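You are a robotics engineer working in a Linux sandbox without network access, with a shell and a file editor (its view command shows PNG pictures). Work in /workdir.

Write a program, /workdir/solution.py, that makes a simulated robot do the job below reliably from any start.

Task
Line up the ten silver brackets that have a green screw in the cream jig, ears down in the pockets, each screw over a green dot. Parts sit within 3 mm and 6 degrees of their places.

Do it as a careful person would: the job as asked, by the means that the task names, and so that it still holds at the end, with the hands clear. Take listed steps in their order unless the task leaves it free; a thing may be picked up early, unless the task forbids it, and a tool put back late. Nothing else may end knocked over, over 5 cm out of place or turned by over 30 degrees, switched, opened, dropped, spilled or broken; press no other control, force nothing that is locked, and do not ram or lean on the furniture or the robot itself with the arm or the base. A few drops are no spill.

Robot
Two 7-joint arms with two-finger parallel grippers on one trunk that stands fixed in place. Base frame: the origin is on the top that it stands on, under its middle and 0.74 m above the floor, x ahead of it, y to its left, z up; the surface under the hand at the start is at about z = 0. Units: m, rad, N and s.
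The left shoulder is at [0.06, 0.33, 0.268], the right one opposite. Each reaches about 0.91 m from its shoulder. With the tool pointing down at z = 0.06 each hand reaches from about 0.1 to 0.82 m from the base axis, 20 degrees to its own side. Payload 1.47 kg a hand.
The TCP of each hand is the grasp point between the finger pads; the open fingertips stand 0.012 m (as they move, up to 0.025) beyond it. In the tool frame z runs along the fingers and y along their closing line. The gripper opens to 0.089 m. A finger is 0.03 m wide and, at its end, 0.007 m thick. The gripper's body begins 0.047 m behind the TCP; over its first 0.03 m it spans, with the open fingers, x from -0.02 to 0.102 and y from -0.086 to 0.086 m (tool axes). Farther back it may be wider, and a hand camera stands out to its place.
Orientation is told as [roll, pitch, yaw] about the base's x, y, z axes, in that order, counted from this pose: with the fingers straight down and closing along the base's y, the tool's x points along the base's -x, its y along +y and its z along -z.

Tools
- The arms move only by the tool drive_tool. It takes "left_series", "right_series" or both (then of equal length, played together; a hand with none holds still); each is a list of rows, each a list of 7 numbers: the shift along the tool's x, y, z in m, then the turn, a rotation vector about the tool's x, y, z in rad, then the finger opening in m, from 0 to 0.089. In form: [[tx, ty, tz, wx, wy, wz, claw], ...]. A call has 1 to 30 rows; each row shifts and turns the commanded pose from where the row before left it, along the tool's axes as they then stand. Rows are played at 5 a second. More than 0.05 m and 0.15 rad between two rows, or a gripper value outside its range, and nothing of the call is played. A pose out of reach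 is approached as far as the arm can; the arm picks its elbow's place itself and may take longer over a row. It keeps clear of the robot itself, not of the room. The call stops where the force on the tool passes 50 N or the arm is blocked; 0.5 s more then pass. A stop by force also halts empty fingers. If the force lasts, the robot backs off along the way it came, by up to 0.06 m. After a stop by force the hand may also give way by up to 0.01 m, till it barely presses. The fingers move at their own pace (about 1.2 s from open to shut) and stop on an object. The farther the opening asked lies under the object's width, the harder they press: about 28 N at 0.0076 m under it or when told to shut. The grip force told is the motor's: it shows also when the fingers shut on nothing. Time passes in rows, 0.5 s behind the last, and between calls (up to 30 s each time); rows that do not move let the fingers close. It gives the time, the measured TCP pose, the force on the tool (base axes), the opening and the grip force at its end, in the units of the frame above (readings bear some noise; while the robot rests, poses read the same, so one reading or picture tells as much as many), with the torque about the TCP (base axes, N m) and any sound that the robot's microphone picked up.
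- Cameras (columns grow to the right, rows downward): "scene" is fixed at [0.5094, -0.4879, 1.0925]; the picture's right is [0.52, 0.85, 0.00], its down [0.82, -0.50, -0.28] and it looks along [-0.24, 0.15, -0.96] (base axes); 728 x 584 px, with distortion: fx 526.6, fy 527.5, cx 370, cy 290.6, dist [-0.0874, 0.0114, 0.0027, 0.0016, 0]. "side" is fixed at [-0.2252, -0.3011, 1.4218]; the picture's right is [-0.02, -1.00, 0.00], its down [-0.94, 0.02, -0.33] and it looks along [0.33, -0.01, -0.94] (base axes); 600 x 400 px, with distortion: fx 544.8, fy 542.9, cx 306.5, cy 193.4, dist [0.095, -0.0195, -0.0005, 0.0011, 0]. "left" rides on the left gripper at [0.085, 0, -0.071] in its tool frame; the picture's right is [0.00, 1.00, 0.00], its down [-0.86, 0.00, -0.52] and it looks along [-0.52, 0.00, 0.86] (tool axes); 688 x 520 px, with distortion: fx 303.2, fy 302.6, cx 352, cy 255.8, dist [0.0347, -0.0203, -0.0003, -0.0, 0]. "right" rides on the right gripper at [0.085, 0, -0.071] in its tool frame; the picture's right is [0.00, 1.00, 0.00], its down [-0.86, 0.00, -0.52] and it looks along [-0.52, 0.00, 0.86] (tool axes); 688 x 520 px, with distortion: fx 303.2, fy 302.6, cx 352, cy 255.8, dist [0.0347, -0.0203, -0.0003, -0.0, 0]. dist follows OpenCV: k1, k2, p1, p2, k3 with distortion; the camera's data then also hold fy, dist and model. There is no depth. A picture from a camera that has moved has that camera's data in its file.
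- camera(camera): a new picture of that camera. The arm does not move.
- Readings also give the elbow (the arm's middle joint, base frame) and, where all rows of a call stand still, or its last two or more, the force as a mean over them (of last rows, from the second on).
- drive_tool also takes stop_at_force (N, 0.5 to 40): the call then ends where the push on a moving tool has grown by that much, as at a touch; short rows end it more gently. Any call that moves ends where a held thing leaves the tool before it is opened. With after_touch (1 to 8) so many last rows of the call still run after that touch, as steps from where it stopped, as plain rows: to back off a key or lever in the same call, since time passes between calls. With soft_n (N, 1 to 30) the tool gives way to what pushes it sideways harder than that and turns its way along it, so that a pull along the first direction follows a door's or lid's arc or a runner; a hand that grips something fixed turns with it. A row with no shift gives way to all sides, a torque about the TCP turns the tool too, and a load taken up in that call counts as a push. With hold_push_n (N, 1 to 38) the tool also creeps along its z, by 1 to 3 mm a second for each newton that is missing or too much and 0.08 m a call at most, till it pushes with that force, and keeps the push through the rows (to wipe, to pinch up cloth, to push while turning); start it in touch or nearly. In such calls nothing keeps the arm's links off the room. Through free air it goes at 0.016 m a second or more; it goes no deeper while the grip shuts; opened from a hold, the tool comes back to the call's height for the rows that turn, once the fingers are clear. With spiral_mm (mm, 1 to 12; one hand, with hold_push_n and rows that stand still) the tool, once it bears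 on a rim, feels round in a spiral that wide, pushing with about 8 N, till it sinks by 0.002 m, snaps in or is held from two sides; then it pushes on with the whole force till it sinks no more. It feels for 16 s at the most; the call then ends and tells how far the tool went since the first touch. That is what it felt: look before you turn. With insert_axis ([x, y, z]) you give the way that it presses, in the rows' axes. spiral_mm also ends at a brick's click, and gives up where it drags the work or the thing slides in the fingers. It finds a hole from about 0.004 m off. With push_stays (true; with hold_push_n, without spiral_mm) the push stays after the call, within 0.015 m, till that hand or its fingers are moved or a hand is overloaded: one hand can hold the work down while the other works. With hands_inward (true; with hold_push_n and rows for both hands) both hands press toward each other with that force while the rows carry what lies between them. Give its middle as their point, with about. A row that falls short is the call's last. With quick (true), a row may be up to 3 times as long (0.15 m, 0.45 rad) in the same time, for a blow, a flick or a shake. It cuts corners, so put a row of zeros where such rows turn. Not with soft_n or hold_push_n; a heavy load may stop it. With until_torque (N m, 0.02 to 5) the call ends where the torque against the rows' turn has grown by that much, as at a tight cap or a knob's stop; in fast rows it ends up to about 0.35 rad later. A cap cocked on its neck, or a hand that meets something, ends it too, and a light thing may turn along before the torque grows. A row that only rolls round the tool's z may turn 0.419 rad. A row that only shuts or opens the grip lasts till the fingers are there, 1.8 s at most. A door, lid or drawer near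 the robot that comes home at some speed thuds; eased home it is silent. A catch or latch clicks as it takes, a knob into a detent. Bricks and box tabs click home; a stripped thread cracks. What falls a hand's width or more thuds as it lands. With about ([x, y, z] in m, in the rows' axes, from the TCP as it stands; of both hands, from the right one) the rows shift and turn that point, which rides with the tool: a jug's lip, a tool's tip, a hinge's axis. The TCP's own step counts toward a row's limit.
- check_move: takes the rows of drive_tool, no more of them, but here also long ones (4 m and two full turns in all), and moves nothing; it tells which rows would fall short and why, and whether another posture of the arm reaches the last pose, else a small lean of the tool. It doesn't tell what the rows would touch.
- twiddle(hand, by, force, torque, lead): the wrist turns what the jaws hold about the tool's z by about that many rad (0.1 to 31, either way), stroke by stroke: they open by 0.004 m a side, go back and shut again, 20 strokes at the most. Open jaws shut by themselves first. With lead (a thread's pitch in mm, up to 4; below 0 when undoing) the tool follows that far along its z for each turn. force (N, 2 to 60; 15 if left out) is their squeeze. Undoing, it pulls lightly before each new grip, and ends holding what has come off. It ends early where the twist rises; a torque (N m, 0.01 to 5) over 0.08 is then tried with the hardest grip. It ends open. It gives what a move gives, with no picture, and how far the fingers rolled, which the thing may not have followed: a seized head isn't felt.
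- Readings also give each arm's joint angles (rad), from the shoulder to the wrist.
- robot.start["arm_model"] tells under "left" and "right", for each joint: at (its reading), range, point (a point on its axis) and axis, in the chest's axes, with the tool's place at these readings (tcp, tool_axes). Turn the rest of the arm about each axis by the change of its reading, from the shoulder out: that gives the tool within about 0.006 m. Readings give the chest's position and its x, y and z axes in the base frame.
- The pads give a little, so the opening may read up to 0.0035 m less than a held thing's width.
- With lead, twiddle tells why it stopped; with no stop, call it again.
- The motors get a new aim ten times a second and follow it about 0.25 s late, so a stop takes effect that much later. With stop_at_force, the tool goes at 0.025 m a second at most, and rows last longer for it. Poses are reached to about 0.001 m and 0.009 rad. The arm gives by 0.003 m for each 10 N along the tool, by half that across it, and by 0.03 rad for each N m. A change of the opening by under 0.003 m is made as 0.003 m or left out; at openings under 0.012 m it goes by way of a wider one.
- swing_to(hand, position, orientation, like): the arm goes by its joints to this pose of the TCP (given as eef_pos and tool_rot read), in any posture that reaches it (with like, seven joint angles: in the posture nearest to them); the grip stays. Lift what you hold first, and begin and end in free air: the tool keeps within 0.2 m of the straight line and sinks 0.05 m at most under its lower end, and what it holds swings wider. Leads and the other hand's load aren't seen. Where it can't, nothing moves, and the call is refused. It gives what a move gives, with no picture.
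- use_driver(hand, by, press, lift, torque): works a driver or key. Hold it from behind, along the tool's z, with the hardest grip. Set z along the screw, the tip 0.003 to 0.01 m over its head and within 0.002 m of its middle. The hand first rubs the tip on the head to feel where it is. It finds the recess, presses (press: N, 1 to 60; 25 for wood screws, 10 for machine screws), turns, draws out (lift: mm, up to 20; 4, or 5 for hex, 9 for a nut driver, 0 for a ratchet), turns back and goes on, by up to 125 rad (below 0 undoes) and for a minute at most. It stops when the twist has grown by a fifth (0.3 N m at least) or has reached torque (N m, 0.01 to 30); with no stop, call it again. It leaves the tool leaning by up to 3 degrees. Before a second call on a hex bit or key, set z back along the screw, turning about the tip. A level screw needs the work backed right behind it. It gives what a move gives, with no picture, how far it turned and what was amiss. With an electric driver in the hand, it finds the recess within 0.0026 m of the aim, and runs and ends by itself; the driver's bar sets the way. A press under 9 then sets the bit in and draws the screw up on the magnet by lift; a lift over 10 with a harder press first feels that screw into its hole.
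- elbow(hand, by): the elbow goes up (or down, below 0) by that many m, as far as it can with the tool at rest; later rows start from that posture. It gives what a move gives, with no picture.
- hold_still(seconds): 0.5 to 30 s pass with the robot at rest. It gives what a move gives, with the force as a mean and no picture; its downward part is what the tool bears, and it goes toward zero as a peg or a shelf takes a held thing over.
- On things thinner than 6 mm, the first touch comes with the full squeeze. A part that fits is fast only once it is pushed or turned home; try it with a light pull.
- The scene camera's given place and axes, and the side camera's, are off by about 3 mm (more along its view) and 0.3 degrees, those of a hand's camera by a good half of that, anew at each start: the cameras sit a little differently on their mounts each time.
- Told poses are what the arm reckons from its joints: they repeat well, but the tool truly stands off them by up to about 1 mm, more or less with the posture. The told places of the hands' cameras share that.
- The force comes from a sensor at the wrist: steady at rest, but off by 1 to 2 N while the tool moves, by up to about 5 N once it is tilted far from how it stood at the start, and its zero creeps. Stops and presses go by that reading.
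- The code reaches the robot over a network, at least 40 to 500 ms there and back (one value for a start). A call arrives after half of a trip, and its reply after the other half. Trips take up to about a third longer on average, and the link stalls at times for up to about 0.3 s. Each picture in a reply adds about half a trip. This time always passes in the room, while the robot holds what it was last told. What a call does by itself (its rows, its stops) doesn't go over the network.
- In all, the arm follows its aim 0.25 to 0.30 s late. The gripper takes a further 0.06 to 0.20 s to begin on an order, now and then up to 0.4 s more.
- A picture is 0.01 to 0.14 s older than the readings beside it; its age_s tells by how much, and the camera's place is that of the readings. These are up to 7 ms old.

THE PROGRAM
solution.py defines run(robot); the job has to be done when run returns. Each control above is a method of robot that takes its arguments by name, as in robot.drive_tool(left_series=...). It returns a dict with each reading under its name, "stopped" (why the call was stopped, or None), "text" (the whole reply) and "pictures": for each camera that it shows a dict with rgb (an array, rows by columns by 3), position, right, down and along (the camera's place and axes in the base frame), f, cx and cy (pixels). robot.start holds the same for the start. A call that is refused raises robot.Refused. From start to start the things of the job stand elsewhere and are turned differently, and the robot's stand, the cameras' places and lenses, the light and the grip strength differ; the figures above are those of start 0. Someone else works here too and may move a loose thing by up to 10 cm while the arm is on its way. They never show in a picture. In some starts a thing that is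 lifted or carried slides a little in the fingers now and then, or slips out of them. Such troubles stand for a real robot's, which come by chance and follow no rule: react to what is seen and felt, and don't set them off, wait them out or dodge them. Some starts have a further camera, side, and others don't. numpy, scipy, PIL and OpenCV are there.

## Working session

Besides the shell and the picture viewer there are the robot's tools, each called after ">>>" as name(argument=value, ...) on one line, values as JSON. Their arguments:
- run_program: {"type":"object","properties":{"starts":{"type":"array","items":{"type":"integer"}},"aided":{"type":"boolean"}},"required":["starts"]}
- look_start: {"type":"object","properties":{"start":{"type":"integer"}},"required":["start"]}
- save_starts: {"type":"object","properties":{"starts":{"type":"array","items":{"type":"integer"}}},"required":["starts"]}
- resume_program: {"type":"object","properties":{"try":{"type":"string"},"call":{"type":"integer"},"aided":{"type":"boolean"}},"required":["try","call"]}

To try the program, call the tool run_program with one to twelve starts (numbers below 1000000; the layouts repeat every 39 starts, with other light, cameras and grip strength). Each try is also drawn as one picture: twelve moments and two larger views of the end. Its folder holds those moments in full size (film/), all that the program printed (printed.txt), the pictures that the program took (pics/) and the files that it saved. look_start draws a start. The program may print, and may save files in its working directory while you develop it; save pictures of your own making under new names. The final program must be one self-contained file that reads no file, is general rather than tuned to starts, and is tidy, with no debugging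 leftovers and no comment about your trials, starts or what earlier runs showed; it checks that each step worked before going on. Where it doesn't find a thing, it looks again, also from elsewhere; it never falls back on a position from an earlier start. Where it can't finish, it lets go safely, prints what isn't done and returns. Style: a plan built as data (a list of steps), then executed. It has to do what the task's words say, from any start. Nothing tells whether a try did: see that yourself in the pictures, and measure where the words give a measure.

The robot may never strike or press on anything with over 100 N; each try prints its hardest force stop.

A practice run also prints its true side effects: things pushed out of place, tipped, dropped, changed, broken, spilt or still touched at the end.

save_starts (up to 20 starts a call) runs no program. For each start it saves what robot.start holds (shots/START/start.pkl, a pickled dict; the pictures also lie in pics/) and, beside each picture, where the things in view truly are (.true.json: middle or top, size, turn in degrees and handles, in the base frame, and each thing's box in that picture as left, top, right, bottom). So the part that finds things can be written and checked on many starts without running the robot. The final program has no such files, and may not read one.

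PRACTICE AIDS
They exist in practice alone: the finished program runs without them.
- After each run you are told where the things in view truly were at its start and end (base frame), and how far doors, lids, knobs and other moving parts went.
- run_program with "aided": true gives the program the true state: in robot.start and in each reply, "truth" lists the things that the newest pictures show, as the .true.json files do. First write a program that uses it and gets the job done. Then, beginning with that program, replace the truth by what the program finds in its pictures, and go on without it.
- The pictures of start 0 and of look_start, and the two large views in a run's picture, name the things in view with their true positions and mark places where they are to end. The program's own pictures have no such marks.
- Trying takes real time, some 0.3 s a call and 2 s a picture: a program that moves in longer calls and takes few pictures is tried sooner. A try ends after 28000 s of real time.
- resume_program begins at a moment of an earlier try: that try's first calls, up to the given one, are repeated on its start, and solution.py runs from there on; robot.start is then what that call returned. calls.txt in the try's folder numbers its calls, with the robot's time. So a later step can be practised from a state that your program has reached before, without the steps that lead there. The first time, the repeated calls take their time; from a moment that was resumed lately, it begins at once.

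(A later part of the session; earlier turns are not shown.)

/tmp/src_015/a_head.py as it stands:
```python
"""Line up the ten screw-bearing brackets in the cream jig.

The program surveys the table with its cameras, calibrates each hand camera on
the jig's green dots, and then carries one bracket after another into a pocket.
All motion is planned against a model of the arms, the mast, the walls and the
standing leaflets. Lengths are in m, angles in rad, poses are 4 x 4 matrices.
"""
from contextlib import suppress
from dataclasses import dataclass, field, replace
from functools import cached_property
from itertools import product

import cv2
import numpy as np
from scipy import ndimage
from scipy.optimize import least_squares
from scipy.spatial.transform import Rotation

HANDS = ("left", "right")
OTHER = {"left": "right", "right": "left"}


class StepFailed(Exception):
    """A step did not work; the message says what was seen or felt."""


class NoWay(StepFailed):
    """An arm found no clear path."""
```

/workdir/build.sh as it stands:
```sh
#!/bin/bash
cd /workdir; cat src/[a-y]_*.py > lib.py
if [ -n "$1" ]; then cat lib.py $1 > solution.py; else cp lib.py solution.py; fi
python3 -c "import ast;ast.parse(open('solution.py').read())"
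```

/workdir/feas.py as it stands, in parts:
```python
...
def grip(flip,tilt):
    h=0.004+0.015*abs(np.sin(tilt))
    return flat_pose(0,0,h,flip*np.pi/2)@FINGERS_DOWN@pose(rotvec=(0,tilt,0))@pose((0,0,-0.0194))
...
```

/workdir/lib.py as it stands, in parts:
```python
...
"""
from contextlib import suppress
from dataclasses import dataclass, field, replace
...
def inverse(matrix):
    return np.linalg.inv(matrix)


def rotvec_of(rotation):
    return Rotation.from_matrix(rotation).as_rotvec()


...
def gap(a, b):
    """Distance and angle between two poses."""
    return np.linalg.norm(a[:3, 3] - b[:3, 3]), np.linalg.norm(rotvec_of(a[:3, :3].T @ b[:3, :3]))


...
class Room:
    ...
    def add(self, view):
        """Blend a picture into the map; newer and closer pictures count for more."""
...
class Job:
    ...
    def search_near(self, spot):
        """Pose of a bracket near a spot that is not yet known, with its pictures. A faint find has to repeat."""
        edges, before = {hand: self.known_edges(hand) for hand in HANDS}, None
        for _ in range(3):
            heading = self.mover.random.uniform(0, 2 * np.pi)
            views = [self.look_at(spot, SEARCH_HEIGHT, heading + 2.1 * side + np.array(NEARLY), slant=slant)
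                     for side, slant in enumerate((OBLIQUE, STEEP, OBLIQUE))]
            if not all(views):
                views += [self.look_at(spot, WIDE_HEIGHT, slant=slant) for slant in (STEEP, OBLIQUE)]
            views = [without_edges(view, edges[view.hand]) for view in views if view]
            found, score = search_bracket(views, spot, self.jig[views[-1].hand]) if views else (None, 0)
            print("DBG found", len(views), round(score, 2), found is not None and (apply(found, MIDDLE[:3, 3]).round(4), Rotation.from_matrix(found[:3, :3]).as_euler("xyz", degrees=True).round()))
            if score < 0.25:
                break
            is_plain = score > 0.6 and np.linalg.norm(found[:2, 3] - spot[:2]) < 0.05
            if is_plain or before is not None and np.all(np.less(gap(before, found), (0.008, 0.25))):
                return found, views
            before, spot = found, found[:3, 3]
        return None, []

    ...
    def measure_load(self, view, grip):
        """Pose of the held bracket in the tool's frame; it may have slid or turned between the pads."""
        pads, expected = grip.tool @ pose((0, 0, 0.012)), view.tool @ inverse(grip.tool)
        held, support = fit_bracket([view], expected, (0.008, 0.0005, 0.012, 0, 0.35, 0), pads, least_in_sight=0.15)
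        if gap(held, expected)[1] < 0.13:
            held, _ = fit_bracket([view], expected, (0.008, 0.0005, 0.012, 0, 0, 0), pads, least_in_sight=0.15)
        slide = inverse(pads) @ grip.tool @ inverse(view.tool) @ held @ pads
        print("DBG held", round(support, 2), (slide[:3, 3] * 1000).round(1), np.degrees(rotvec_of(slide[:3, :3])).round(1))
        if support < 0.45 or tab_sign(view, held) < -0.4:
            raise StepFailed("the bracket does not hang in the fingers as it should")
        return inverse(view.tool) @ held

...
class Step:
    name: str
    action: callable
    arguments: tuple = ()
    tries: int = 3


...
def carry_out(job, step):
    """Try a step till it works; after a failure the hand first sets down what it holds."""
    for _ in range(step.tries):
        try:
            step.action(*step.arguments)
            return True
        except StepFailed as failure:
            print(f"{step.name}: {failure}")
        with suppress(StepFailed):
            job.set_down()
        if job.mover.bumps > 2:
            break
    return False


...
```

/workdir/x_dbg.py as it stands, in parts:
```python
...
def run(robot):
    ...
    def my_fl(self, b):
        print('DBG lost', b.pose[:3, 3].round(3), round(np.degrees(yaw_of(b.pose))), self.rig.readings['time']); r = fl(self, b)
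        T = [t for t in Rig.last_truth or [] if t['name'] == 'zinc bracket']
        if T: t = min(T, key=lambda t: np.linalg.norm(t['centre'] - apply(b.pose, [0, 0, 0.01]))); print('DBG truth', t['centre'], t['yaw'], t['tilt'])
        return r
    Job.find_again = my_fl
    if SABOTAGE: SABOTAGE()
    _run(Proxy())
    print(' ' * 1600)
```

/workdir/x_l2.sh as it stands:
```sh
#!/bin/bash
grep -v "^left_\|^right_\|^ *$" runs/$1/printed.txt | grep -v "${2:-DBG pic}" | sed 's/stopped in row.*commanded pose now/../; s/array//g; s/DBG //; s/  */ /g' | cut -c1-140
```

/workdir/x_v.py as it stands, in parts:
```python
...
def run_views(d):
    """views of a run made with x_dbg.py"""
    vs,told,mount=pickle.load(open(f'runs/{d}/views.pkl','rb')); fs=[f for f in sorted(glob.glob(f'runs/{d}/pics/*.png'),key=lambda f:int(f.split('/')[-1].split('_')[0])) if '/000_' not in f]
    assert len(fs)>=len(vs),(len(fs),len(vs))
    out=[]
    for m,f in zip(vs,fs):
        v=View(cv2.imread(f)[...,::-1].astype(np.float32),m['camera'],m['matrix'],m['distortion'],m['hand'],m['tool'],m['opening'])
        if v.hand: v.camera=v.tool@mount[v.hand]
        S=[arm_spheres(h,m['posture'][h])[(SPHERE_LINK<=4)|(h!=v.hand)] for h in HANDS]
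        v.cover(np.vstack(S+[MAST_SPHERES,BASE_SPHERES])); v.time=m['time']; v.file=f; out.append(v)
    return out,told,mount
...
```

>>> run_program(starts=[7,12,3,24], aided=true)

```text
start 7: the program ran to its end; ended at 1207 s after 620 calls; force stops 0; side effects: none; picture: runs/017_start7/film.png
truly, at the start (base frame, m): zinc bracket middle [0.13, 0.003, 0.01], turned 43.0 degrees; zinc bracket middle [0.335, -0.22, 0.01], turned 177.0 degrees; zinc bracket middle [0.444, -0.001, 0.01], turned -93.0 degrees; zinc bracket middle [0.005, -0.143, 0.01], turned -155.0 degrees; zinc bracket middle [0.351, 0.02, 0.01], turned 38.0 degrees; zinc bracket middle [0.325, -0.408, 0.01], turned -170.0 degrees; zinc bracket middle [0.351, -0.469, 0.01], turned -1.0 degrees; zinc bracket middle [0.486, -0.611, 0.01], turned 180.0 degrees; zinc bracket middle [0.305, -0.732, 0.01], turned -22.0 degrees; zinc bracket middle [0.059, -0.679, 0.01], turned -122.0 degrees; bare zinc bracket middle [0.355, -0.142, 0.01], turned 3.0 degrees; leaflet middle [0.541, -0.318, 0.133], turned -92.0 degrees; bare zinc bracket middle [0.355, -0.557, 0.01], turned 171.0 degrees; socket face middle [0.205, 0.143, 0.009], turned 5.0 degrees; wall plate middle [0.33, 0.258, 0.021], turned -90.0 degrees; tinned contact middle [0.18, 0.233, 0.015], turned 0.0 degrees
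truly, at the end (base frame, m): zinc bracket middle [0.2, -0.127, 0.018], turned 0.0 degrees; zinc bracket middle [0.201, -0.486, 0.018], turned 0.0 degrees; zinc bracket middle [0.2, -0.327, 0.018], turned 0.0 degrees; zinc bracket middle [0.2, -0.366, 0.018], turned 0.0 degrees; zinc bracket middle [0.199, -0.168, 0.018], turned 0.0 degrees; zinc bracket middle [0.2, -0.446, 0.018], turned 0.0 degrees; zinc bracket middle [0.2, -0.406, 0.018], turned 0.0 degrees; zinc bracket middle [0.199, -0.246, 0.018], turned 0.0 degrees; zinc bracket middle [0.2, -0.206, 0.018], turned 0.0 degrees; zinc bracket middle [0.2, -0.286, 0.018], turned 0.0 degrees; brass contact middle [0.18, 0.323, 0.015], turned 0.0 degrees; brass contact middle [0.18, 0.293, 0.015], turned 0.0 degrees; tinned contact middle [0.18, 0.263, 0.015], turned 0.0 degrees; tinned contact middle [0.18, 0.233, 0.015], turned 0.0 degrees
 0. 0.]
DBG pic 86 1149.9
DBG hover 0.94 [ 3.390e-01 -4.204e-01  4.000e-04] -173.3 0.0008 0.0 True
DBG grip 0.0006 0.0672 24.7 [-1.0, 0.7, 0.5]
DBG pic 87 1164.3
DBG held 0.74 [-0.3  0.1  1.5] [ 0. -0.  0.]
DBG down 0.0004 False [-1.1, 0.8, -0.3] 0.0672
DBG pic 88 1174.1
DBG seat 0.82 [0.2 0.6 0.3] 0.012 0.97
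DBG pic 89 1180.9
DBG seat 0.92 [-0.3  0.8  0. ] 0.002 0.97
DBG seat 0.93 [-0.8  1.1  0.5] 0.0 0.42
DBG seat 0.89 [-0.4  0.7  0.5] 0.003 0.05
DBG seat 0.87 [ 0.4 -0.3  0.5] 0.004 0.01
DBG seat 0.75 [-0.8 -0.3  0.9] 0.002 0.02
DBG pic 90 1188.8
DBG seat 0.9 [0.3 0.4 0. ] 0.002 0.97
DBG seat 0.83 [-0.5  0.8  0.5] 0.003 0.97
DBG seat 0.0 [0. 0. 0.] 0.0 0.04
DBG pic 91 1193.4
DBG seat 0.91 [0.3 0.9 0.5] 0.006 0.97
DBG seat 0.84 [-0.8 -0.6  0.4] 0.002 0.98
DBG seat 0.0 [0. 0. 0.] 0.0 0.02
DBG pic 92 1197.3
DBG seat 0.87 [-0.5  0.2  0.8] 0.003 0.97
All ten brackets lie in their pockets.

start 12: the program ran to its end; ended at 780 s after 437 calls; force stops 0; side effects: none; picture: runs/017_start12/film.png
truly, at the start (base frame, m): zinc bracket middle [0.226, 0.341, 0.01], turned -46.0 degrees; zinc bracket middle [0.111, 0.127, 0.01], turned 62.0 degrees; zinc bracket middle [0.509, 0.35, 0.01], turned -49.0 degrees; zinc bracket middle [0.348, 0.289, 0.01], turned -13.0 degrees; zinc bracket middle [0.441, 0.03, 0.01], turned 55.0 degrees; zinc bracket middle [0.455, -0.084, 0.01], turned 165.0 degrees; zinc bracket middle [0.467, -0.156, 0.01], turned -12.0 degrees; zinc bracket middle [0.446, -0.324, 0.01], turned -176.0 degrees; zinc bracket middle [0.154, -0.205, 0.01], turned -84.0 degrees; zinc bracket middle [0.213, -0.36, 0.01], turned 25.0 degrees; bare zinc bracket middle [0.455, 0.158, 0.01], turned 3.0 degrees; bare zinc bracket middle [0.455, -0.257, 0.01], turned 171.0 degrees; socket face middle [0.305, 0.443, 0.009], turned 5.0 degrees; leaflet middle [0.643, 0.014, 0.133], turned -91.0 degrees; tinned contact middle [0.28, 0.533, 0.015], turned 0.0 degrees; wall plate middle [0.43, 0.558, 0.021], turned -90.0 degrees
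truly, at the end (base frame, m): zinc bracket middle [0.299, 0.092, 0.018], turned 0.0 degrees; zinc bracket middle [0.3, 0.013, 0.018], turned 0.0 degrees; zinc bracket middle [0.299, 0.053, 0.018], turned 0.0 degrees; zinc bracket middle [0.3, 0.133, 0.018], turned 0.0 degrees; zinc bracket middle [0.3, 0.174, 0.018], turned 0.0 degrees; zinc bracket middle [0.299, -0.186, 0.018], turned 0.0 degrees; zinc bracket middle [0.299, -0.147, 0.018], turned 0.0 degrees; zinc bracket middle [0.299, -0.067, 0.018], turned 0.0 degrees; zinc bracket middle [0.299, -0.108, 0.018], turned 0.0 degrees; zinc bracket middle [0.3, -0.026, 0.018], turned 0.0 degrees
 714.8 left 5 0.066 [0. 0. 1.] -15.0 1.3 [0.173 0.108] [0.3   0.013 0.008] [ 0.  0. -0.]
DBG pic 59 736.3
DBG hover 0.92 [0.1727 0.108  0.0005] 16.7 0.0004 0.0 True
DBG grip -0.0002 0.0676 26.9 [-0.3, 0.6, 0.3]
DBG pic 60 749.3
DBG held 0.7 [-0.6  0.1  0.9] [-0. -0. -0.]
DBG down 0.0004 False [-0.4, 0.0, -0.3] 0.0676
DBG pic 61 759.3
DBG seat 0.79 [ 0.8 -0.5  0.2] 0.004 -0.0
DBG pic 62 766.1
DBG seat 0.0 [0. 0. 0.] 0.0 0.01
DBG seat 0.59 [ 1.2 -2.2 -1.2] 0.014 0.82
DBG seat 0.75 [ 0.  -0.4 -0.6] 0.001 0.86
DBG seat 0.88 [ 0.  -1.   0.1] 0.003 0.86
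DBG seat 0.92 [ 0.5 -0.1 -0.2] 0.004 0.86
DBG seat 0.93 [ 0.4  0.3 -0.3] 0.003 0.87
DBG pic 63 772.1
DBG seat 0.71 [0.1 0.6 0.5] 0.0 0.84
DBG seat 0.78 [ 0.1 -1.  -0.1] 0.009 0.85
DBG seat 0.88 [ 0.4 -1.   0.4] 0.001 0.85
DBG seat 0.84 [-0.1 -0.1  0.1] 0.001 0.86
DBG seat 0.89 [ 0.8  0.6 -0. ] 0.002 0.86
All ten brackets lie in their pockets.

start 3: the program ran to its end; ended at 997 s after 581 calls; force stops 0; side effects: none; picture: runs/017_start3/film.png
truly, at the start (base frame, m): zinc bracket middle [0.328, 0.23, 0.01], turned 89.0 degrees; zinc bracket middle [0.561, 0.154, 0.01], turned -180.0 degrees; zinc bracket middle [0.491, 0.291, 0.01], turned -141.0 degrees; zinc bracket middle [0.039, 0.123, 0.01], turned -119.0 degrees; zinc bracket middle [0.425, -0.05, 0.01], turned -82.0 degrees; zinc bracket middle [0.435, -0.176, 0.01], turned -35.0 degrees; zinc bracket middle [0.42, -0.283, 0.01], turned -14.0 degrees; zinc bracket middle [0.363, -0.485, 0.01], turned -16.0 degrees; zinc bracket middle [0.554, -0.489, 0.01], turned -37.0 degrees; zinc bracket middle [0.218, -0.379, 0.01], turned 37.0 degrees; bare zinc bracket middle [0.455, -0.357, 0.01], turned 171.0 degrees; leaflet middle [0.625, -0.118, 0.133], turned -91.0 degrees; bare zinc bracket middle [0.455, 0.058, 0.01], turned 3.0 degrees; socket face middle [0.305, 0.343, 0.009], turned 5.0 degrees
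truly, at the end (base frame, m): zinc bracket middle [0.3, 0.073, 0.018], turned -1.0 degrees; zinc bracket middle [0.299, 0.034, 0.018], turned 0.0 degrees; zinc bracket middle [0.299, -0.007, 0.018], turned 0.0 degrees; zinc bracket middle [0.299, -0.046, 0.018], turned 0.0 degrees; zinc bracket middle [0.3, -0.287, 0.018], turned 1.0 degrees; zinc bracket middle [0.3, -0.086, 0.018], turned 0.0 degrees; zinc bracket middle [0.3, -0.247, 0.018], turned 0.0 degrees; zinc bracket middle [0.299, -0.166, 0.018], turned 0.0 degrees; zinc bracket middle [0.3, -0.126, 0.018], turned 0.0 degrees; zinc bracket middle [0.299, -0.206, 0.018], turned 0.0 degrees; socket face middle [0.305, 0.343, 0.009], turned 5.0 degrees
4  0.38  2.28 -1.13  1.09  0.46] 0.093 None 0.08 [0.4467 0.3722 0.5512]
DBG pic 76 952.6
DBG hover 0.93 [0.2782 0.2366 0.0006] 178.1 0.0006 0.0 True
DBG grip 0.0004 0.0672 26.5 [0.5, 0.4, 0.6]
DBG pic 77 966.3
DBG held 0.74 [-0.4  0.3  0.6] [ 0.  0. -0.]
DBG down 0.0007 False [1.4, -2.3, 0.4] 0.0672
DBG pic 78 974.5
DBG seat 0.67 [-0.7  1.2  0.5] 0.001 0.86
DBG pic 79 977.5
DBG seat 0.62 [0.8 0.9 0.5] 0.001 0.97
DBG seat 0.68 [-0.6  0.9  0.6] 0.001 0.87
DBG seat 0.9 [ 0.4 -0.9  0.4] 0.002 0.88
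DBG seat 0.84 [0.  0.2 0.4] 0.001 0.88
DBG seat 0.96 [ 0.9 -0.6  0.5] 0.007 0.89
DBG pic 80 981.9
DBG seat 0.64 [ 0.4 -3.1 -1.3] 0.0 0.44
DBG seat 0.74 [ 0.6 -1.4 -0.2] 0.006 0.87
DBG seat 0.78 [ 0.2  0.2 -0.1] 0.001 0.88
DBG seat 0.84 [0.4 0.2 0.1] 0.005 0.88
DBG seat 0.83 [ 0.7 -0.   0.2] 0.002 0.88
DBG pic 81 989.9
DBG seat 0.96 [ 0.4 -0.5  0.4] 0.01 0.88
All ten brackets lie in their pockets.

start 24: the program ran to its end; ended at 912 s after 503 calls; force stops 0; side effects: none; picture: runs/017_start24/film.png
truly, at the start (base frame, m): zinc bracket middle [0.183, 0.015, 0.01], turned 17.0 degrees; zinc bracket middle [0.307, -0.002, 0.01], turned 125.0 degrees; zinc bracket middle [0.088, -0.215, 0.01], turned -112.0 degrees; zinc bracket middle [0.433, -0.049, 0.01], turned -77.0 degrees; zinc bracket middle [0.457, -0.316, 0.01], turned 84.0 degrees; zinc bracket middle [0.479, -0.75, 0.01], turned -71.0 degrees; zinc bracket middle [0.07, -0.563, 0.01], turned 150.0 degrees; zinc bracket middle [0.155, -0.414, 0.01], turned 174.0 degrees; zinc bracket middle [0.458, -0.458, 0.01], turned -35.0 degrees; zinc bracket middle [0.332, -0.646, 0.01], turned 58.0 degrees; bare zinc bracket middle [0.455, -0.142, 0.01], turned 3.0 degrees; socket face middle [0.305, 0.143, 0.009], turned 5.0 degrees; leaflet middle [0.642, -0.273, 0.133], turned -89.0 degrees; tinned contact middle [0.28, 0.233, 0.015], turned 0.0 degrees; wall plate middle [0.43, 0.258, 0.021], turned -90.0 degrees; tinned contact middle [0.28, 0.263, 0.015], turned 0.0 degrees
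truly, at the end (base frame, m): zinc bracket middle [0.3, -0.127, 0.018], turned 0.0 degrees; zinc bracket middle [0.3, -0.327, 0.018], turned 0.0 degrees; zinc bracket middle [0.299, -0.407, 0.018], turned 0.0 degrees; zinc bracket middle [0.3, -0.366, 0.018], turned 0.0 degrees; zinc bracket middle [0.299, -0.487, 0.018], turned 0.0 degrees; zinc bracket middle [0.299, -0.207, 0.018], turned 0.0 degrees; zinc bracket middle [0.299, -0.288, 0.018], turned 0.0 degrees; zinc bracket middle [0.299, -0.167, 0.018], turned 0.0 degrees; zinc bracket middle [0.3, -0.447, 0.018], turned 0.0 degrees; zinc bracket middle [0.3, -0.247, 0.018], turned 0.0 degrees; brass contact middle [0.28, 0.293, 0.015], turned 0.0 degrees; tinned contact middle [0.28, 0.263, 0.015], turned 0.0 degrees
0.2] 0.008 0.02
DBG 847.4 right 8 0.066 [0. 0. 1.] 0.0 1.8 [ 0.586 -0.601] [ 0.3   -0.167  0.008] [0. 0. 0.]
DBG pic 67 865.7
DBG hover 0.93 [ 5.851e-01 -6.003e-01  3.000e-04] 77.1 0.0009 0.01 True
DBG grip -0.0004 0.0672 26.8 [0.6, -0.2, 1.3]
DBG pic 68 886.1
DBG held 0.64 [-0.6 -0.1  0.3] [ 0. -0. -0.]
DBG down -0.0002 False [0.6, 0.0, 1.6] 0.0672
DBG pic 69 895.2
DBG seat 0.82 [-0.3 -0.5  0.4] 0.004 0.02
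DBG pic 70 900.3
DBG seat 0.94 [-0.1 -0.   0.1] 0.001 0.95
DBG seat 0.93 [ 0.3 -0.5  0.4] 0.0 0.45
DBG seat 0.89 [-0.5  0.  -0.3] 0.005 0.03
DBG seat 0.85 [ 0.1 -0.2  0.6] 0.006 0.0
DBG seat 0.72 [ 0.3 -1.1  0.9] 0.009 0.01
DBG pic 71 905.1
DBG seat 0.91 [-0.4 -0.8  0.3] 0.009 0.94
DBG seat 0.95 [-0.2 -0.   0.3] 0.001 0.68
DBG seat 0.88 [-0.6 -0.1  0.4] 0.0 0.05
DBG seat 0.84 [-0.4 -0.2  0.1] 0.006 0.01
DBG seat 0.77 [-0.4  0.1  0. ] 0.009 -0.0
All ten brackets lie in their pockets.
```

```bash
cd /workdir; cp -r src /tmp/src_017; for s in 7 12 3 24; do echo "== $s"; ./x_l2.sh 017_start$s "DBG pic\|DBG seat\|DBG held\|DBG down\|drv stop\|DBG hover\|DBG grip\|DBG lost\|SABOT\|t [0-9] 0.066\|t [0-9] 0.0116" | cut -c1-125; done; grep "DBG swing" runs/017_start3/printed.txt
```

```text
== 7
dropped True [ 0.1986 -0.3958 0.0809] 51
found 4 0.71 (([ 0.191 , -0.3827, 0.0242]), ([-0., -1., 3.]))
truth [0.19, -0.383, 0.025] 3.0 0
dropped True [ 0.2584 -0.2847 0.0461] 0
found 3 0.81 (([ 0.258 , -0.2812, 0.0155]), ([ 5., 5., 31.]))
truth [0.257, -0.282, 0.016] 31.0 7
dropped False [ 0.3132 -0.7366 0.0798] -44
found 4 0.83 (([ 0.253 , -0.7852, 0.0107]), ([-180., 0., -83.]))
found 0 0 False
truth [0.252, -0.785, 0.01] -83.0 180
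found 0 0 False
truth [0.252, -0.785, 0.01] -83.0 180
found 3 0.33 (([ 0.2485, -0.7598, 0.0327]), ([179., 6., -84.]))
found 2 0.91 (([ 0.2533, -0.7852, 0.0108]), ([-180., -0., -83.]))
truth [0.252, -0.785, 0.01] -83.0 180
seat bracket 10 of 10: no further bracket with a green screw was in sight
864.5 right None 0.0335 [ 0. -0. -1.] 0.0 5.5 [ 0.253 -0.785] [ 0.4 -0.66 0.02] [135. 0. 7.]
found 3 0.93 (([ 0.4029, -0.678 , 0.0108]), ([-180., -0., 8.]))
truth [0.402, -0.679, 0.01] 8.0 180
926.7 right None 0.0335 [ 0. -0. -1.] -0.0 5.4 [ 0.403 -0.678] [ 0.28 -0.66 0.02] [135. 0. 98.]
found 3 0.51 (([ 0.2825, -0.6575, 0.0113]), ([122., -0., 97.]))
found 3 0.52 (([ 0.2824, -0.6576, 0.0111]), ([121., 0., 97.]))
truth [0.281, -0.658, 0.01] 97.0 120
1040.7 right None 0.066 [ 0. 0.97 -0.26] 75.0 5.1 [ 0.274 -0.659] [ 0.34 -0.42 0.014] [ 48. 0. -173.]
found 3 0.9 (([ 0.3395, -0.4198, 0.0101]), ([ -0., 0., -173.]))
truth [0.339, -0.421, 0.01] -173.0 0
All ten brackets lie in their pockets.
== 12
swing left True [-0.24 0.52 1.64 2.58 2.35 -0.76 1.19] [-0.3 0.65 1.53 2.48 2.23 -0.87 0.69] [-0.24 0.52 1.64 2.58 2.35 -0.76
seat bracket 2 of 10: the bracket left the fingers on the way
found 3 0.87 (([0.175 , 0.1003, 0.0102]), ([-0., 0., 24.]))
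truth [0.175, 0.1, 0.01] 24.0 0
swing left True [-0.19 0.92 1.69 2.62 2.02 -1.07 -1.93] [-0.31 0.98 1.63 2.51 1.98 -1.13 -2.38] [-0.19 0.92 1.69 2.62 2.02 -1
seat bracket 2 of 10: the bracket left the fingers on the way
found 3 0.88 (([0.1729, 0.1081, 0.0102]), ([ 0., -0., 17.]))
truth [0.173, 0.108, 0.01] 17.0 0
dropped False [0.5094 0.3453 0.0802] -43
found 3 0.88 (([0.4867, 0.326 , 0.0101]), ([ -0., -0., -82.]))
truth [0.487, 0.326, 0.01] -82.0 0
dropped False [ 0.1601 -0.2108 0.0453] 0
swing right True [ 2.57 -1.17 -1.01 2.76 1.55 -1.19 -1.16] [ 2.61 -1.33 -0.98 2.9 2.2 -1.47 -1.83] [ 2.52 -1.19 -0.96 2.88 2.
found 3 0.75 (([ 0.1597, -0.2149, 0.0103]), ([ 0., 0., -98.]))
truth [0.16, -0.215, 0.01] -98.0 0
All ten brackets lie in their pockets.
== 3
dropped False [ 0.4334 -0.1823 0.0803] -54
found 3 0.44 (([ 0.4189, -0.1326, 0.0114]), ([123., -0., 28.]))
found 3 0.55 (([ 0.419 , -0.1332, 0.0112]), ([122., 0., 27.]))
truth [0.419, -0.134, 0.01] 28.0 120
208.3 right None 0.066 [ 0. 0.97 -0.26] 75.0 5.2 [ 0.415 -0.126] [ 0.22 -0.54 0.014] [ 48. 0. -63.]
found 2 0.88 (([ 0.2297, -0.5347, 0.0101]), ([ 0., -0., -58.]))
truth [0.23, -0.535, 0.01] -58.0 0
dropped False [ 0.3606 -0.4759 0.0456] 0
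found 3 0.89 (([ 0.3631, -0.4731, 0.0101]), ([ 0., -0., 25.]))
truth [0.363, -0.473, 0.01] 25.0 0
dropped False [0.0332 0.131 0.0806] -50
found 3 0.89 (([0.0703, 0.1553, 0.0108]), ([-180., 0., -89.]))
truth [0.07, 0.155, 0.01] -89.0 180
551.2 left None 0.0335 [ 0. -0. -1.] 0.0 6.9 [0.07 0.155] [0.22 0.24 0.02] [135. 0. 1.]
found 3 0.9 (([0.2206, 0.2221, 0.0108]), ([-180., -0., 2.]))
truth [0.221, 0.222, 0.01] 2.0 180
627.3 left None 0.0335 [ 0. -0. -1.] 0.0 5.7 [0.221 0.222] [0.4 0.18 0.02] [135. 0. 92.]
found 3 0.53 (([0.4014, 0.1791, 0.0114]), ([122., 0., 91.]))
found 3 0.58 (([0.4016, 0.1792, 0.0111]), ([122., -0., 91.]))
truth [0.402, 0.179, 0.01] 91.0 120
741.2 left None 0.066 [ 0. 0.97 -0.26] 75.0 5.6 [0.393 0.179] [0.28 0.24 0.014] [ 48. 0. -179.]
found 3 0.88 (([0.2779, 0.2369, 0.0101]), ([ 0., -0., 178.]))
truth [0.278, 0.237, 0.01] 178.0 0
swing left True [-0.26 -0.92 0.28 2.2 -0.43 1.43 0.15] [-0.55 -0.9 0.57 2.32 -0.84 0.82 0.29] [-0.14 -0.74 0.38 2.28 -1.13 1.
All ten brackets lie in their pockets.
== 24
dropped True [ 0.305 -0.4428 0.0461] 0
found 3 0.8 (([ 0.2839, -0.3907, 0.019 ]), ([180., 0., 32.]))
found 3 0.81 (([ 0.2842, -0.3909, 0.0191]), ([180., -0., 33.]))
truth [0.284, -0.391, 0.018] 32.0 180
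220.9 right None 0.0335 [ 0. -0. -1.] -0.0 5.5 [ 0.284 -0.391] [ 0.22 -0.6 0.02] [135. 0. 123.]
found 3 0.58 (([ 0.221 , -0.5991, 0.0112]), ([118., 0., 123.]))
found 3 0.54 (([ 0.2219, -0.5981, 0.0111]), ([121., -0., 123.]))
truth [0.222, -0.598, 0.01] 123.0 120
330.2 right None 0.066 [ 0. 0.97 -0.26] 75.0 5.4 [ 0.215 -0.603] [ 0.58 -0.6 0.014] [48. 0. 78.]
found 3 0.87 (([ 0.585 , -0.6003, 0.0101]), ([ 0., 0., 77.]))
truth [0.585, -0.601, 0.01] 77.0 0
dropped False [ 0.0933 -0.2138 0.0443] 0
found 2 0.86 (([ 0.1003, -0.2067, 0.0101]), ([ 0., -0., -154.]))
truth [0.1, -0.206, 0.01] -155.0 0
dropped False [ 0.3253 -0.6497 0.0802] 57
found 3 0.85 (([ 0.3206, -0.6725, 0.0101]), ([ 0., 0., 88.]))
truth [0.321, -0.672, 0.01] 88.0 0
All ten brackets lie in their pockets.
DBG swing left True [-0.26 -0.92  0.28  2.2  -0.43  1.43  0.15] [-0.55 -0.9   0.57  2.32 -0.84  0.82  0.29] [-0.14 -0.74  0.38  2.28 -1.13  1.09  0.46] 0.093 None 0.08 [0.4467 0.3722 0.5512]
```

```bash
cd /workdir; python3 - <<'EOF'
def sub(path, old, new, count=1):
    s=open(path).read(); assert old in s, (path, old); open(path,'w').write(s.replace(old,new,count))
P='src/p_job.py'
sub(P,'''            is_plain = score > 0.6 and np.linalg.norm(found[:2, 3] - spot[:2]) < 0.05
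            if is_plain or before is not None and np.all(np.less(gap(before, found), (0.008, 0.25))):
''','''            if score > 0.7 or (before is not None and np.less(gap(before, found), (0.008, 0.25)).all()):
''')
sub(P,'''        slide = inverse(pads) @ grip.tool @ inverse(view.tool) @ held @ pads
        print("DBG held", round(support, 2), (slide[:3, 3] * 1000).round(1), np.degrees(rotvec_of(slide[:3, :3])).round(1))
''','''        print("DBG held", round(support, 2), ((slide := inverse(pads) @ grip.tool @ inverse(view.tool) @ held @ pads)[:3, 3] * 1000).round(1), np.degrees(rotvec_of(slide[:3, :3])).round(1))
''')
X='src/x_plan.py'
sub(X,'action: callable','action: Callable')
sub(X,'except StepFailed as failure:','except (StepFailed, ValueError, job.rig.robot.Refused) as failure:')
sub('src/a_head.py','from contextlib import suppress','from collections.abc import Callable\nfrom contextlib import suppress')
sub('x_dbg.py',"print(' ' * 1600)","print('=' * 1500)")
open('build.sh','w').write('''#!/bin/bash
cd /workdir; cat src/[a-y]_*.py > lib.py
if [ -n "$1" ]; then cat lib.py $1 > solution.py; else grep -v '^ *print("DBG' lib.py > solution.py; fi
python3 -c "import ast;ast.parse(open('solution.py').read())"
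''')
EOF
./build.sh; awk 'length>120{print FILENAME": "FNR": "length}' solution.py; grep -n DBG solution.py; python3 - <<'EOF'
import ast,re,collections
src=open('/workdir/solution.py').read(); t=ast.parse(src)
names=set()
for n in ast.walk(t):
    if isinstance(n,(ast.FunctionDef,ast.ClassDef)): names.add(n.name)
    if isinstance(n,ast.Name) and isinstance(n.ctx,ast.Store): names.add(n.id)
    if isinstance(n,ast.Attribute) and isinstance(n.ctx,ast.Store): names.add(n.attr)
    if isinstance(n,ast.alias): names.add(n.asname or n.name)
    if isinstance(n,ast.arg): names.add(n.arg)
print([k for k in names if len(re.findall(r'\b'+re.escape(k)+r'\b',src))<2])
for f in ast.walk(t):
    if isinstance(f,ast.FunctionDef):
        st={n.id for n in ast.walk(f) if isinstance(n,ast.Name) and isinstance(n.ctx,ast.Store)}|{a.arg for a in f.args.args}; ld={n.id for n in ast.walk(f) if isinstance(n,ast.Name) and isinstance(n.ctx,ast.Load)}
        if st-ld-{'_','self'}: print(f.name,st-ld-{'_','self'})
print(len(src.split('\n')))
EOF
python3 -m pyflakes solution.py 2>&1 | head -3; ./build.sh x_dbg.py
```

```text
[]
find_dots {'count'}
1845
python3.13: No module named pyflakes
```

>>> run_program(starts=[103,104,106,107,108,109,110,111,112,113,114,115])

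```text
start 103: the program ran to its end; ended at 469 s after 308 calls; force stops 0; side effects: none; picture: runs/018_start103/film.png
truly, at the start (base frame, m): zinc bracket middle [0.41, 0.405, 0.01], turned 169.0 degrees; zinc bracket middle [0.151, -0.001, 0.01], turned -134.0 degrees; zinc bracket middle [0.59, 0.337, 0.01], turned 69.0 degrees; zinc bracket middle [0.369, 0.283, 0.01], turned 47.0 degrees; zinc bracket middle [0.454, 0.094, 0.01], turned -178.0 degrees; zinc bracket middle [0.447, -0.074, 0.01], turned 134.0 degrees; zinc bracket middle [0.45, -0.174, 0.01], turned -8.0 degrees; zinc bracket middle [0.2, -0.167, 0.01], turned -108.0 degrees; zinc bracket middle [0.428, -0.394, 0.01], turned 77.0 degrees; zinc bracket middle [0.232, -0.33, 0.01], turned 147.0 degrees; bare zinc bracket middle [0.455, 0.158, 0.01], turned 3.0 degrees; bare zinc bracket middle [0.455, -0.257, 0.01], turned 171.0 degrees; leaflet middle [0.639, -0.013, 0.133], turned -92.0 degrees; socket face middle [0.305, 0.443, 0.009], turned 5.0 degrees; wall plate middle [0.43, 0.558, 0.021], turned -90.0 degrees; tinned contact middle [0.28, 0.533, 0.015], turned 0.0 degrees
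truly, at the end (base frame, m): zinc bracket middle [0.301, 0.093, 0.018], turned 0.0 degrees; zinc bracket middle [0.299, -0.186, 0.018], turned 0.0 degrees; zinc bracket middle [0.3, 0.054, 0.018], turned 0.0 degrees; zinc bracket middle [0.3, 0.133, 0.018], turned 0.0 degrees; zinc bracket middle [0.3, 0.173, 0.018], turned 0.0 degrees; zinc bracket middle [0.299, -0.146, 0.018], turned 0.0 degrees; zinc bracket middle [0.3, -0.067, 0.018], turned 0.0 degrees; zinc bracket middle [0.301, -0.107, 0.018], turned 1.0 degrees; zinc bracket middle [0.3, 0.013, 0.018], turned 0.0 degrees; zinc bracket middle [0.3, -0.026, 0.018], turned 0.0 degrees
 403.2 left 6 0.066 [0. 0. 1.] 0.0 0.9 [0.592 0.334] [0.3   0.053 0.008] [ 0.  0. -0.]
DBG pic 41 413.1
DBG hover 0.91 [5.905e-01 3.373e-01 5.000e-04] 68.6 0.0037 0.0 True
DBG grip -0.0007 0.0672 28.3 [0.3, 0.0, 0.1]
DBG pic 42 428.7
DBG held 0.67 [0.3 0.  3.6] [ 0. -0. -0.]
DBG down 0.0015 False [0.7, 0.3, 1.8] 0.0672
DBG pic 43 437.9
DBG seat 0.82 [-0.4 -0.5  0.9] 0.005 0.01
DBG pic 44 444.1
DBG seat 0.0 [0. 0. 0.] 0.0 0.03
DBG seat 0.59 [-0.1 -1.7 -0.2] 0.022 0.98
DBG seat 0.69 [-0.4 -0.3  0.6] 0.007 0.97
DBG seat 0.84 [ 1.2 -0.6  0.1] 0.001 0.99
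DBG seat 0.9 [0.1 0.3 0.2] 0.0 1.0
DBG seat 0.93 [ 0.3 -0.7 -0.1] 0.009 0.99
DBG pic 45 449.9
DBG seat 0.0 [0. 0. 0.] 0.0 0.54
DBG seat 0.92 [ 0.7 -0.   0.1] 0.003 0.99
DBG seat 0.96 [0.8 0.5 0.2] 0.001 0.99
DBG pic 46 453.8
DBG seat 0.0 [ 0. -0.  0.] 0.0 -0.01
DBG seat 0.9 [ 0.1  0.2 -0. ] 0.005 0.97
DBG seat 0.97 [ 1.7 -0.1  0. ] 0.011 0.98
DBG pic 47 460.7
DBG seat 0.92 [ 0.7  0.5 -0.1] 0.003 0.95
All ten brackets lie in their pockets.
============================================================================================================================================================================================================================================================================================================================================================================================================================================================================================================================================================================================================================================================================================================================================================================================================================================================================================================================================================================================================================================================================================================================================================================================================================================================================================================================================================================================================================================================================================================================================================

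start 104: the program ran to its end; ended at 469 s after 326 calls; force stops 0; side effects: none; picture: runs/018_start104/film.png
truly, at the start (base frame, m): zinc bracket middle [0.147, 0.027, 0.01], turned 113.0 degrees; zinc bracket middle [0.095, 0.188, 0.01], turned 31.0 degrees; zinc bracket middle [0.563, 0.366, 0.01], turned -20.0 degrees; zinc bracket middle [0.531, 0.271, 0.01], turned 4.0 degrees; zinc bracket middle [0.449, -0.057, 0.01], turned 20.0 degrees; zinc bracket middle [0.433, 0.087, 0.01], turned -175.0 degrees; zinc bracket middle [0.606, -0.368, 0.01], turned -97.0 degrees; zinc bracket middle [0.392, -0.466, 0.01], turned -88.0 degrees; zinc bracket middle [0.064, -0.201, 0.01], turned -18.0 degrees; zinc bracket middle [0.164, -0.118, 0.01], turned 92.0 degrees; bare zinc bracket middle [0.455, 0.158, 0.01], turned 3.0 degrees; bare zinc bracket middle [0.455, -0.257, 0.01], turned 171.0 degrees; leaflet middle [0.629, -0.013, 0.133], turned -92.0 degrees
truly, at the end (base frame, m): zinc bracket middle [0.3, 0.174, 0.018], turned 0.0 degrees; zinc bracket middle [0.299, 0.093, 0.018], turned 0.0 degrees; zinc bracket middle [0.299, 0.013, 0.018], turned 0.0 degrees; zinc bracket middle [0.3, 0.053, 0.018], turned 0.0 degrees; zinc bracket middle [0.3, -0.186, 0.018], turned 0.0 degrees; zinc bracket middle [0.3, 0.133, 0.018], turned -1.0 degrees; zinc bracket middle [0.299, -0.026, 0.018], turned 0.0 degrees; zinc bracket middle [0.299, -0.067, 0.018], turned 0.0 degrees; zinc bracket middle [0.299, -0.106, 0.018], turned 0.0 degrees; zinc bracket middle [0.299, -0.147, 0.018], turned 0.0 degrees
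eft 5 0.066 [0. 0. 1.] 0.0 0.7 [0.564 0.367] [0.3   0.013 0.008] [ 0.  0. -0.]
DBG pic 43 420.1
DBG hover 0.92 [5.634e-01 3.651e-01 4.000e-04] -19.6 0.0019 0.0 True
DBG grip 0.0003 0.0673 26.4 [0.4, -0.1, 0.9]
DBG pic 44 435.6
DBG held 0.75 [-1.6  0.3  0.8] [ 0. -0.  0.]
DBG down 0.001 False [0.0, -0.2, 0.5] 0.0673
DBG pic 45 444.5
DBG seat 0.84 [-0.3 -0.  -0.6] 0.003 -0.0
DBG pic 46 450.9
DBG seat 0.6 [-0.8  2.   2.1] 0.004 0.86
DBG seat 0.64 [-1.1  2.2  2.4] 0.008 0.95
DBG seat 0.66 [-1.2  1.7  1.7] 0.003 0.95
DBG seat 0.78 [-0.5 -0.2  0. ] 0.006 0.96
DBG seat 0.77 [ 0.1 -0.3 -0. ] 0.004 0.97
DBG seat 0.85 [-0.2 -0.   0.5] 0.005 0.98
DBG seat 0.89 [ 0.1 -0.   0.3] 0.009 0.98
DBG seat 0.92 [0.3 0.2 0. ] 0.003 0.98
DBG pic 47 456.7
DBG seat 0.0 [-0.  0.  0.] 0.0 0.8
DBG seat 0.83 [-0.7  0.5  0.3] 0.001 0.98
DBG seat 0.92 [-0.7 -0.   0.4] 0.004 0.97
DBG pic 48 460.2
DBG seat 0.85 [ 0.4  0.6 -0.1] 0.0 0.99
DBG seat 0.94 [-0.5 -0.  -0.1] 0.003 0.96
All ten brackets lie in their pockets.
=========================================================================================================================================================================================================================================================================================================================================================================================================================================================================================================================================================================================================================================================================================================================================================================================================================================================================================================================================================================================================================================================================================================================================================================================================================================================================================================================================================================================================================================================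===================================================================================================

start 106: the program ran to its end; ended at 533 s after 349 calls; force stops 0; side effects: none; picture: runs/018_start106/film.png
truly, at the start (base frame, m): zinc bracket middle [0.166, -0.286, 0.01], turned -58.0 degrees; zinc bracket middle [0.135, -0.022, 0.01], turned -121.0 degrees; zinc bracket middle [0.421, -0.016, 0.01], turned -146.0 degrees; zinc bracket middle [0.469, 0.098, 0.01], turned -118.0 degrees; zinc bracket middle [0.446, -0.221, 0.01], turned 36.0 degrees; zinc bracket middle [0.428, -0.364, 0.01], turned 91.0 degrees; zinc bracket middle [0.153, -0.49, 0.01], turned -118.0 degrees; zinc bracket middle [0.392, -0.692, 0.01], turned -139.0 degrees; zinc bracket middle [0.549, -0.696, 0.01], turned 121.0 degrees; zinc bracket middle [0.215, -0.685, 0.01], turned -142.0 degrees; bare zinc bracket middle [0.455, -0.142, 0.01], turned 3.0 degrees; socket face middle [0.305, 0.143, 0.009], turned 5.0 degrees; wall plate middle [0.43, 0.258, 0.021], turned -90.0 degrees; leaflet middle [0.638, -0.279, 0.133], turned -92.0 degrees; tinned contact middle [0.28, 0.233, 0.015], turned 0.0 degrees; tinned contact middle [0.28, 0.263, 0.015], turned 0.0 degrees
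truly, at the end (base frame, m): zinc bracket middle [0.3, -0.487, 0.018], turned 1.0 degrees; zinc bracket middle [0.3, -0.326, 0.018], turned 0.0 degrees; zinc bracket middle [0.3, -0.167, 0.018], turned 0.0 degrees; zinc bracket middle [0.299, -0.127, 0.018], turned 0.0 degrees; zinc bracket middle [0.299, -0.407, 0.018], turned 0.0 degrees; zinc bracket middle [0.3, -0.446, 0.018], turned 0.0 degrees; zinc bracket middle [0.299, -0.366, 0.018], turned 0.0 degrees; zinc bracket middle [0.3, -0.247, 0.018], turned 0.0 degrees; zinc bracket middle [0.3, -0.206, 0.018], turned 0.0 degrees; zinc bracket middle [0.3, -0.286, 0.018], turned 0.0 degrees; brass contact middle [0.28, 0.323, 0.015], turned 0.0 degrees; brass contact middle [0.28, 0.293, 0.015], turned 0.0 degrees; tinned contact middle [0.28, 0.263, 0.015], turned 0.0 degrees
672
DBG down 0.0003 True [0.5, -0.5, -0.6] 0.0672
DBG pic 46 468.6
DBG seat 0.71 [-0.2 -0.7  0.2] 0.003 0.03
DBG pic 47 472.5
DBG 472.5 right 8 0.066 [0. 0. 1.] 0.0 1.6 [ 0.52  -0.011] [ 0.3   -0.167  0.008] [ 0.  0. -0.]
DBG pic 48 488.9
DBG hover 0.92 [ 5.203e-01 -9.900e-03  5.000e-04] -148.2 0.0009 0.0 True
DBG grip 0.0 0.0677 26.7 [-0.4, -1.0, 2.0]
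DBG pic 49 506.4
DBG held 0.73 [-0.4  0.   0.8] [0. 0. 0.]
DBG down 0.0003 False [0.1, -0.4, 0.0] 0.0677
DBG pic 50 516.2
DBG seat 0.88 [-0.1 -0.6  0.4] 0.008 -0.01
DBG pic 51 521.7
DBG seat 0.95 [ 0.1  0.4 -0.2] 0.01 0.91
DBG seat 0.94 [-0.   0.5 -0.1] 0.0 0.42
DBG seat 0.9 [-0.4 -0.4  0.4] 0.0 0.04
DBG seat 0.84 [-0.1  0.1  0.5] 0.004 0.0
DBG seat 0.79 [0.1 1.  0.1] 0.003 0.01
DBG pic 52 526.0
DBG seat 0.91 [-0.4  0.5 -0.2] 0.002 0.93
DBG seat 0.93 [-0.1 -0.3  0.3] 0.002 0.44
DBG seat 0.9 [0.3 0.4 0.7] 0.003 0.01
DBG seat 0.84 [ 0.  -0.5  0.9] 0.003 0.01
DBG seat 0.66 [-0.2 -0.4  0.7] 0.002 0.02
All ten brackets lie in their pockets.
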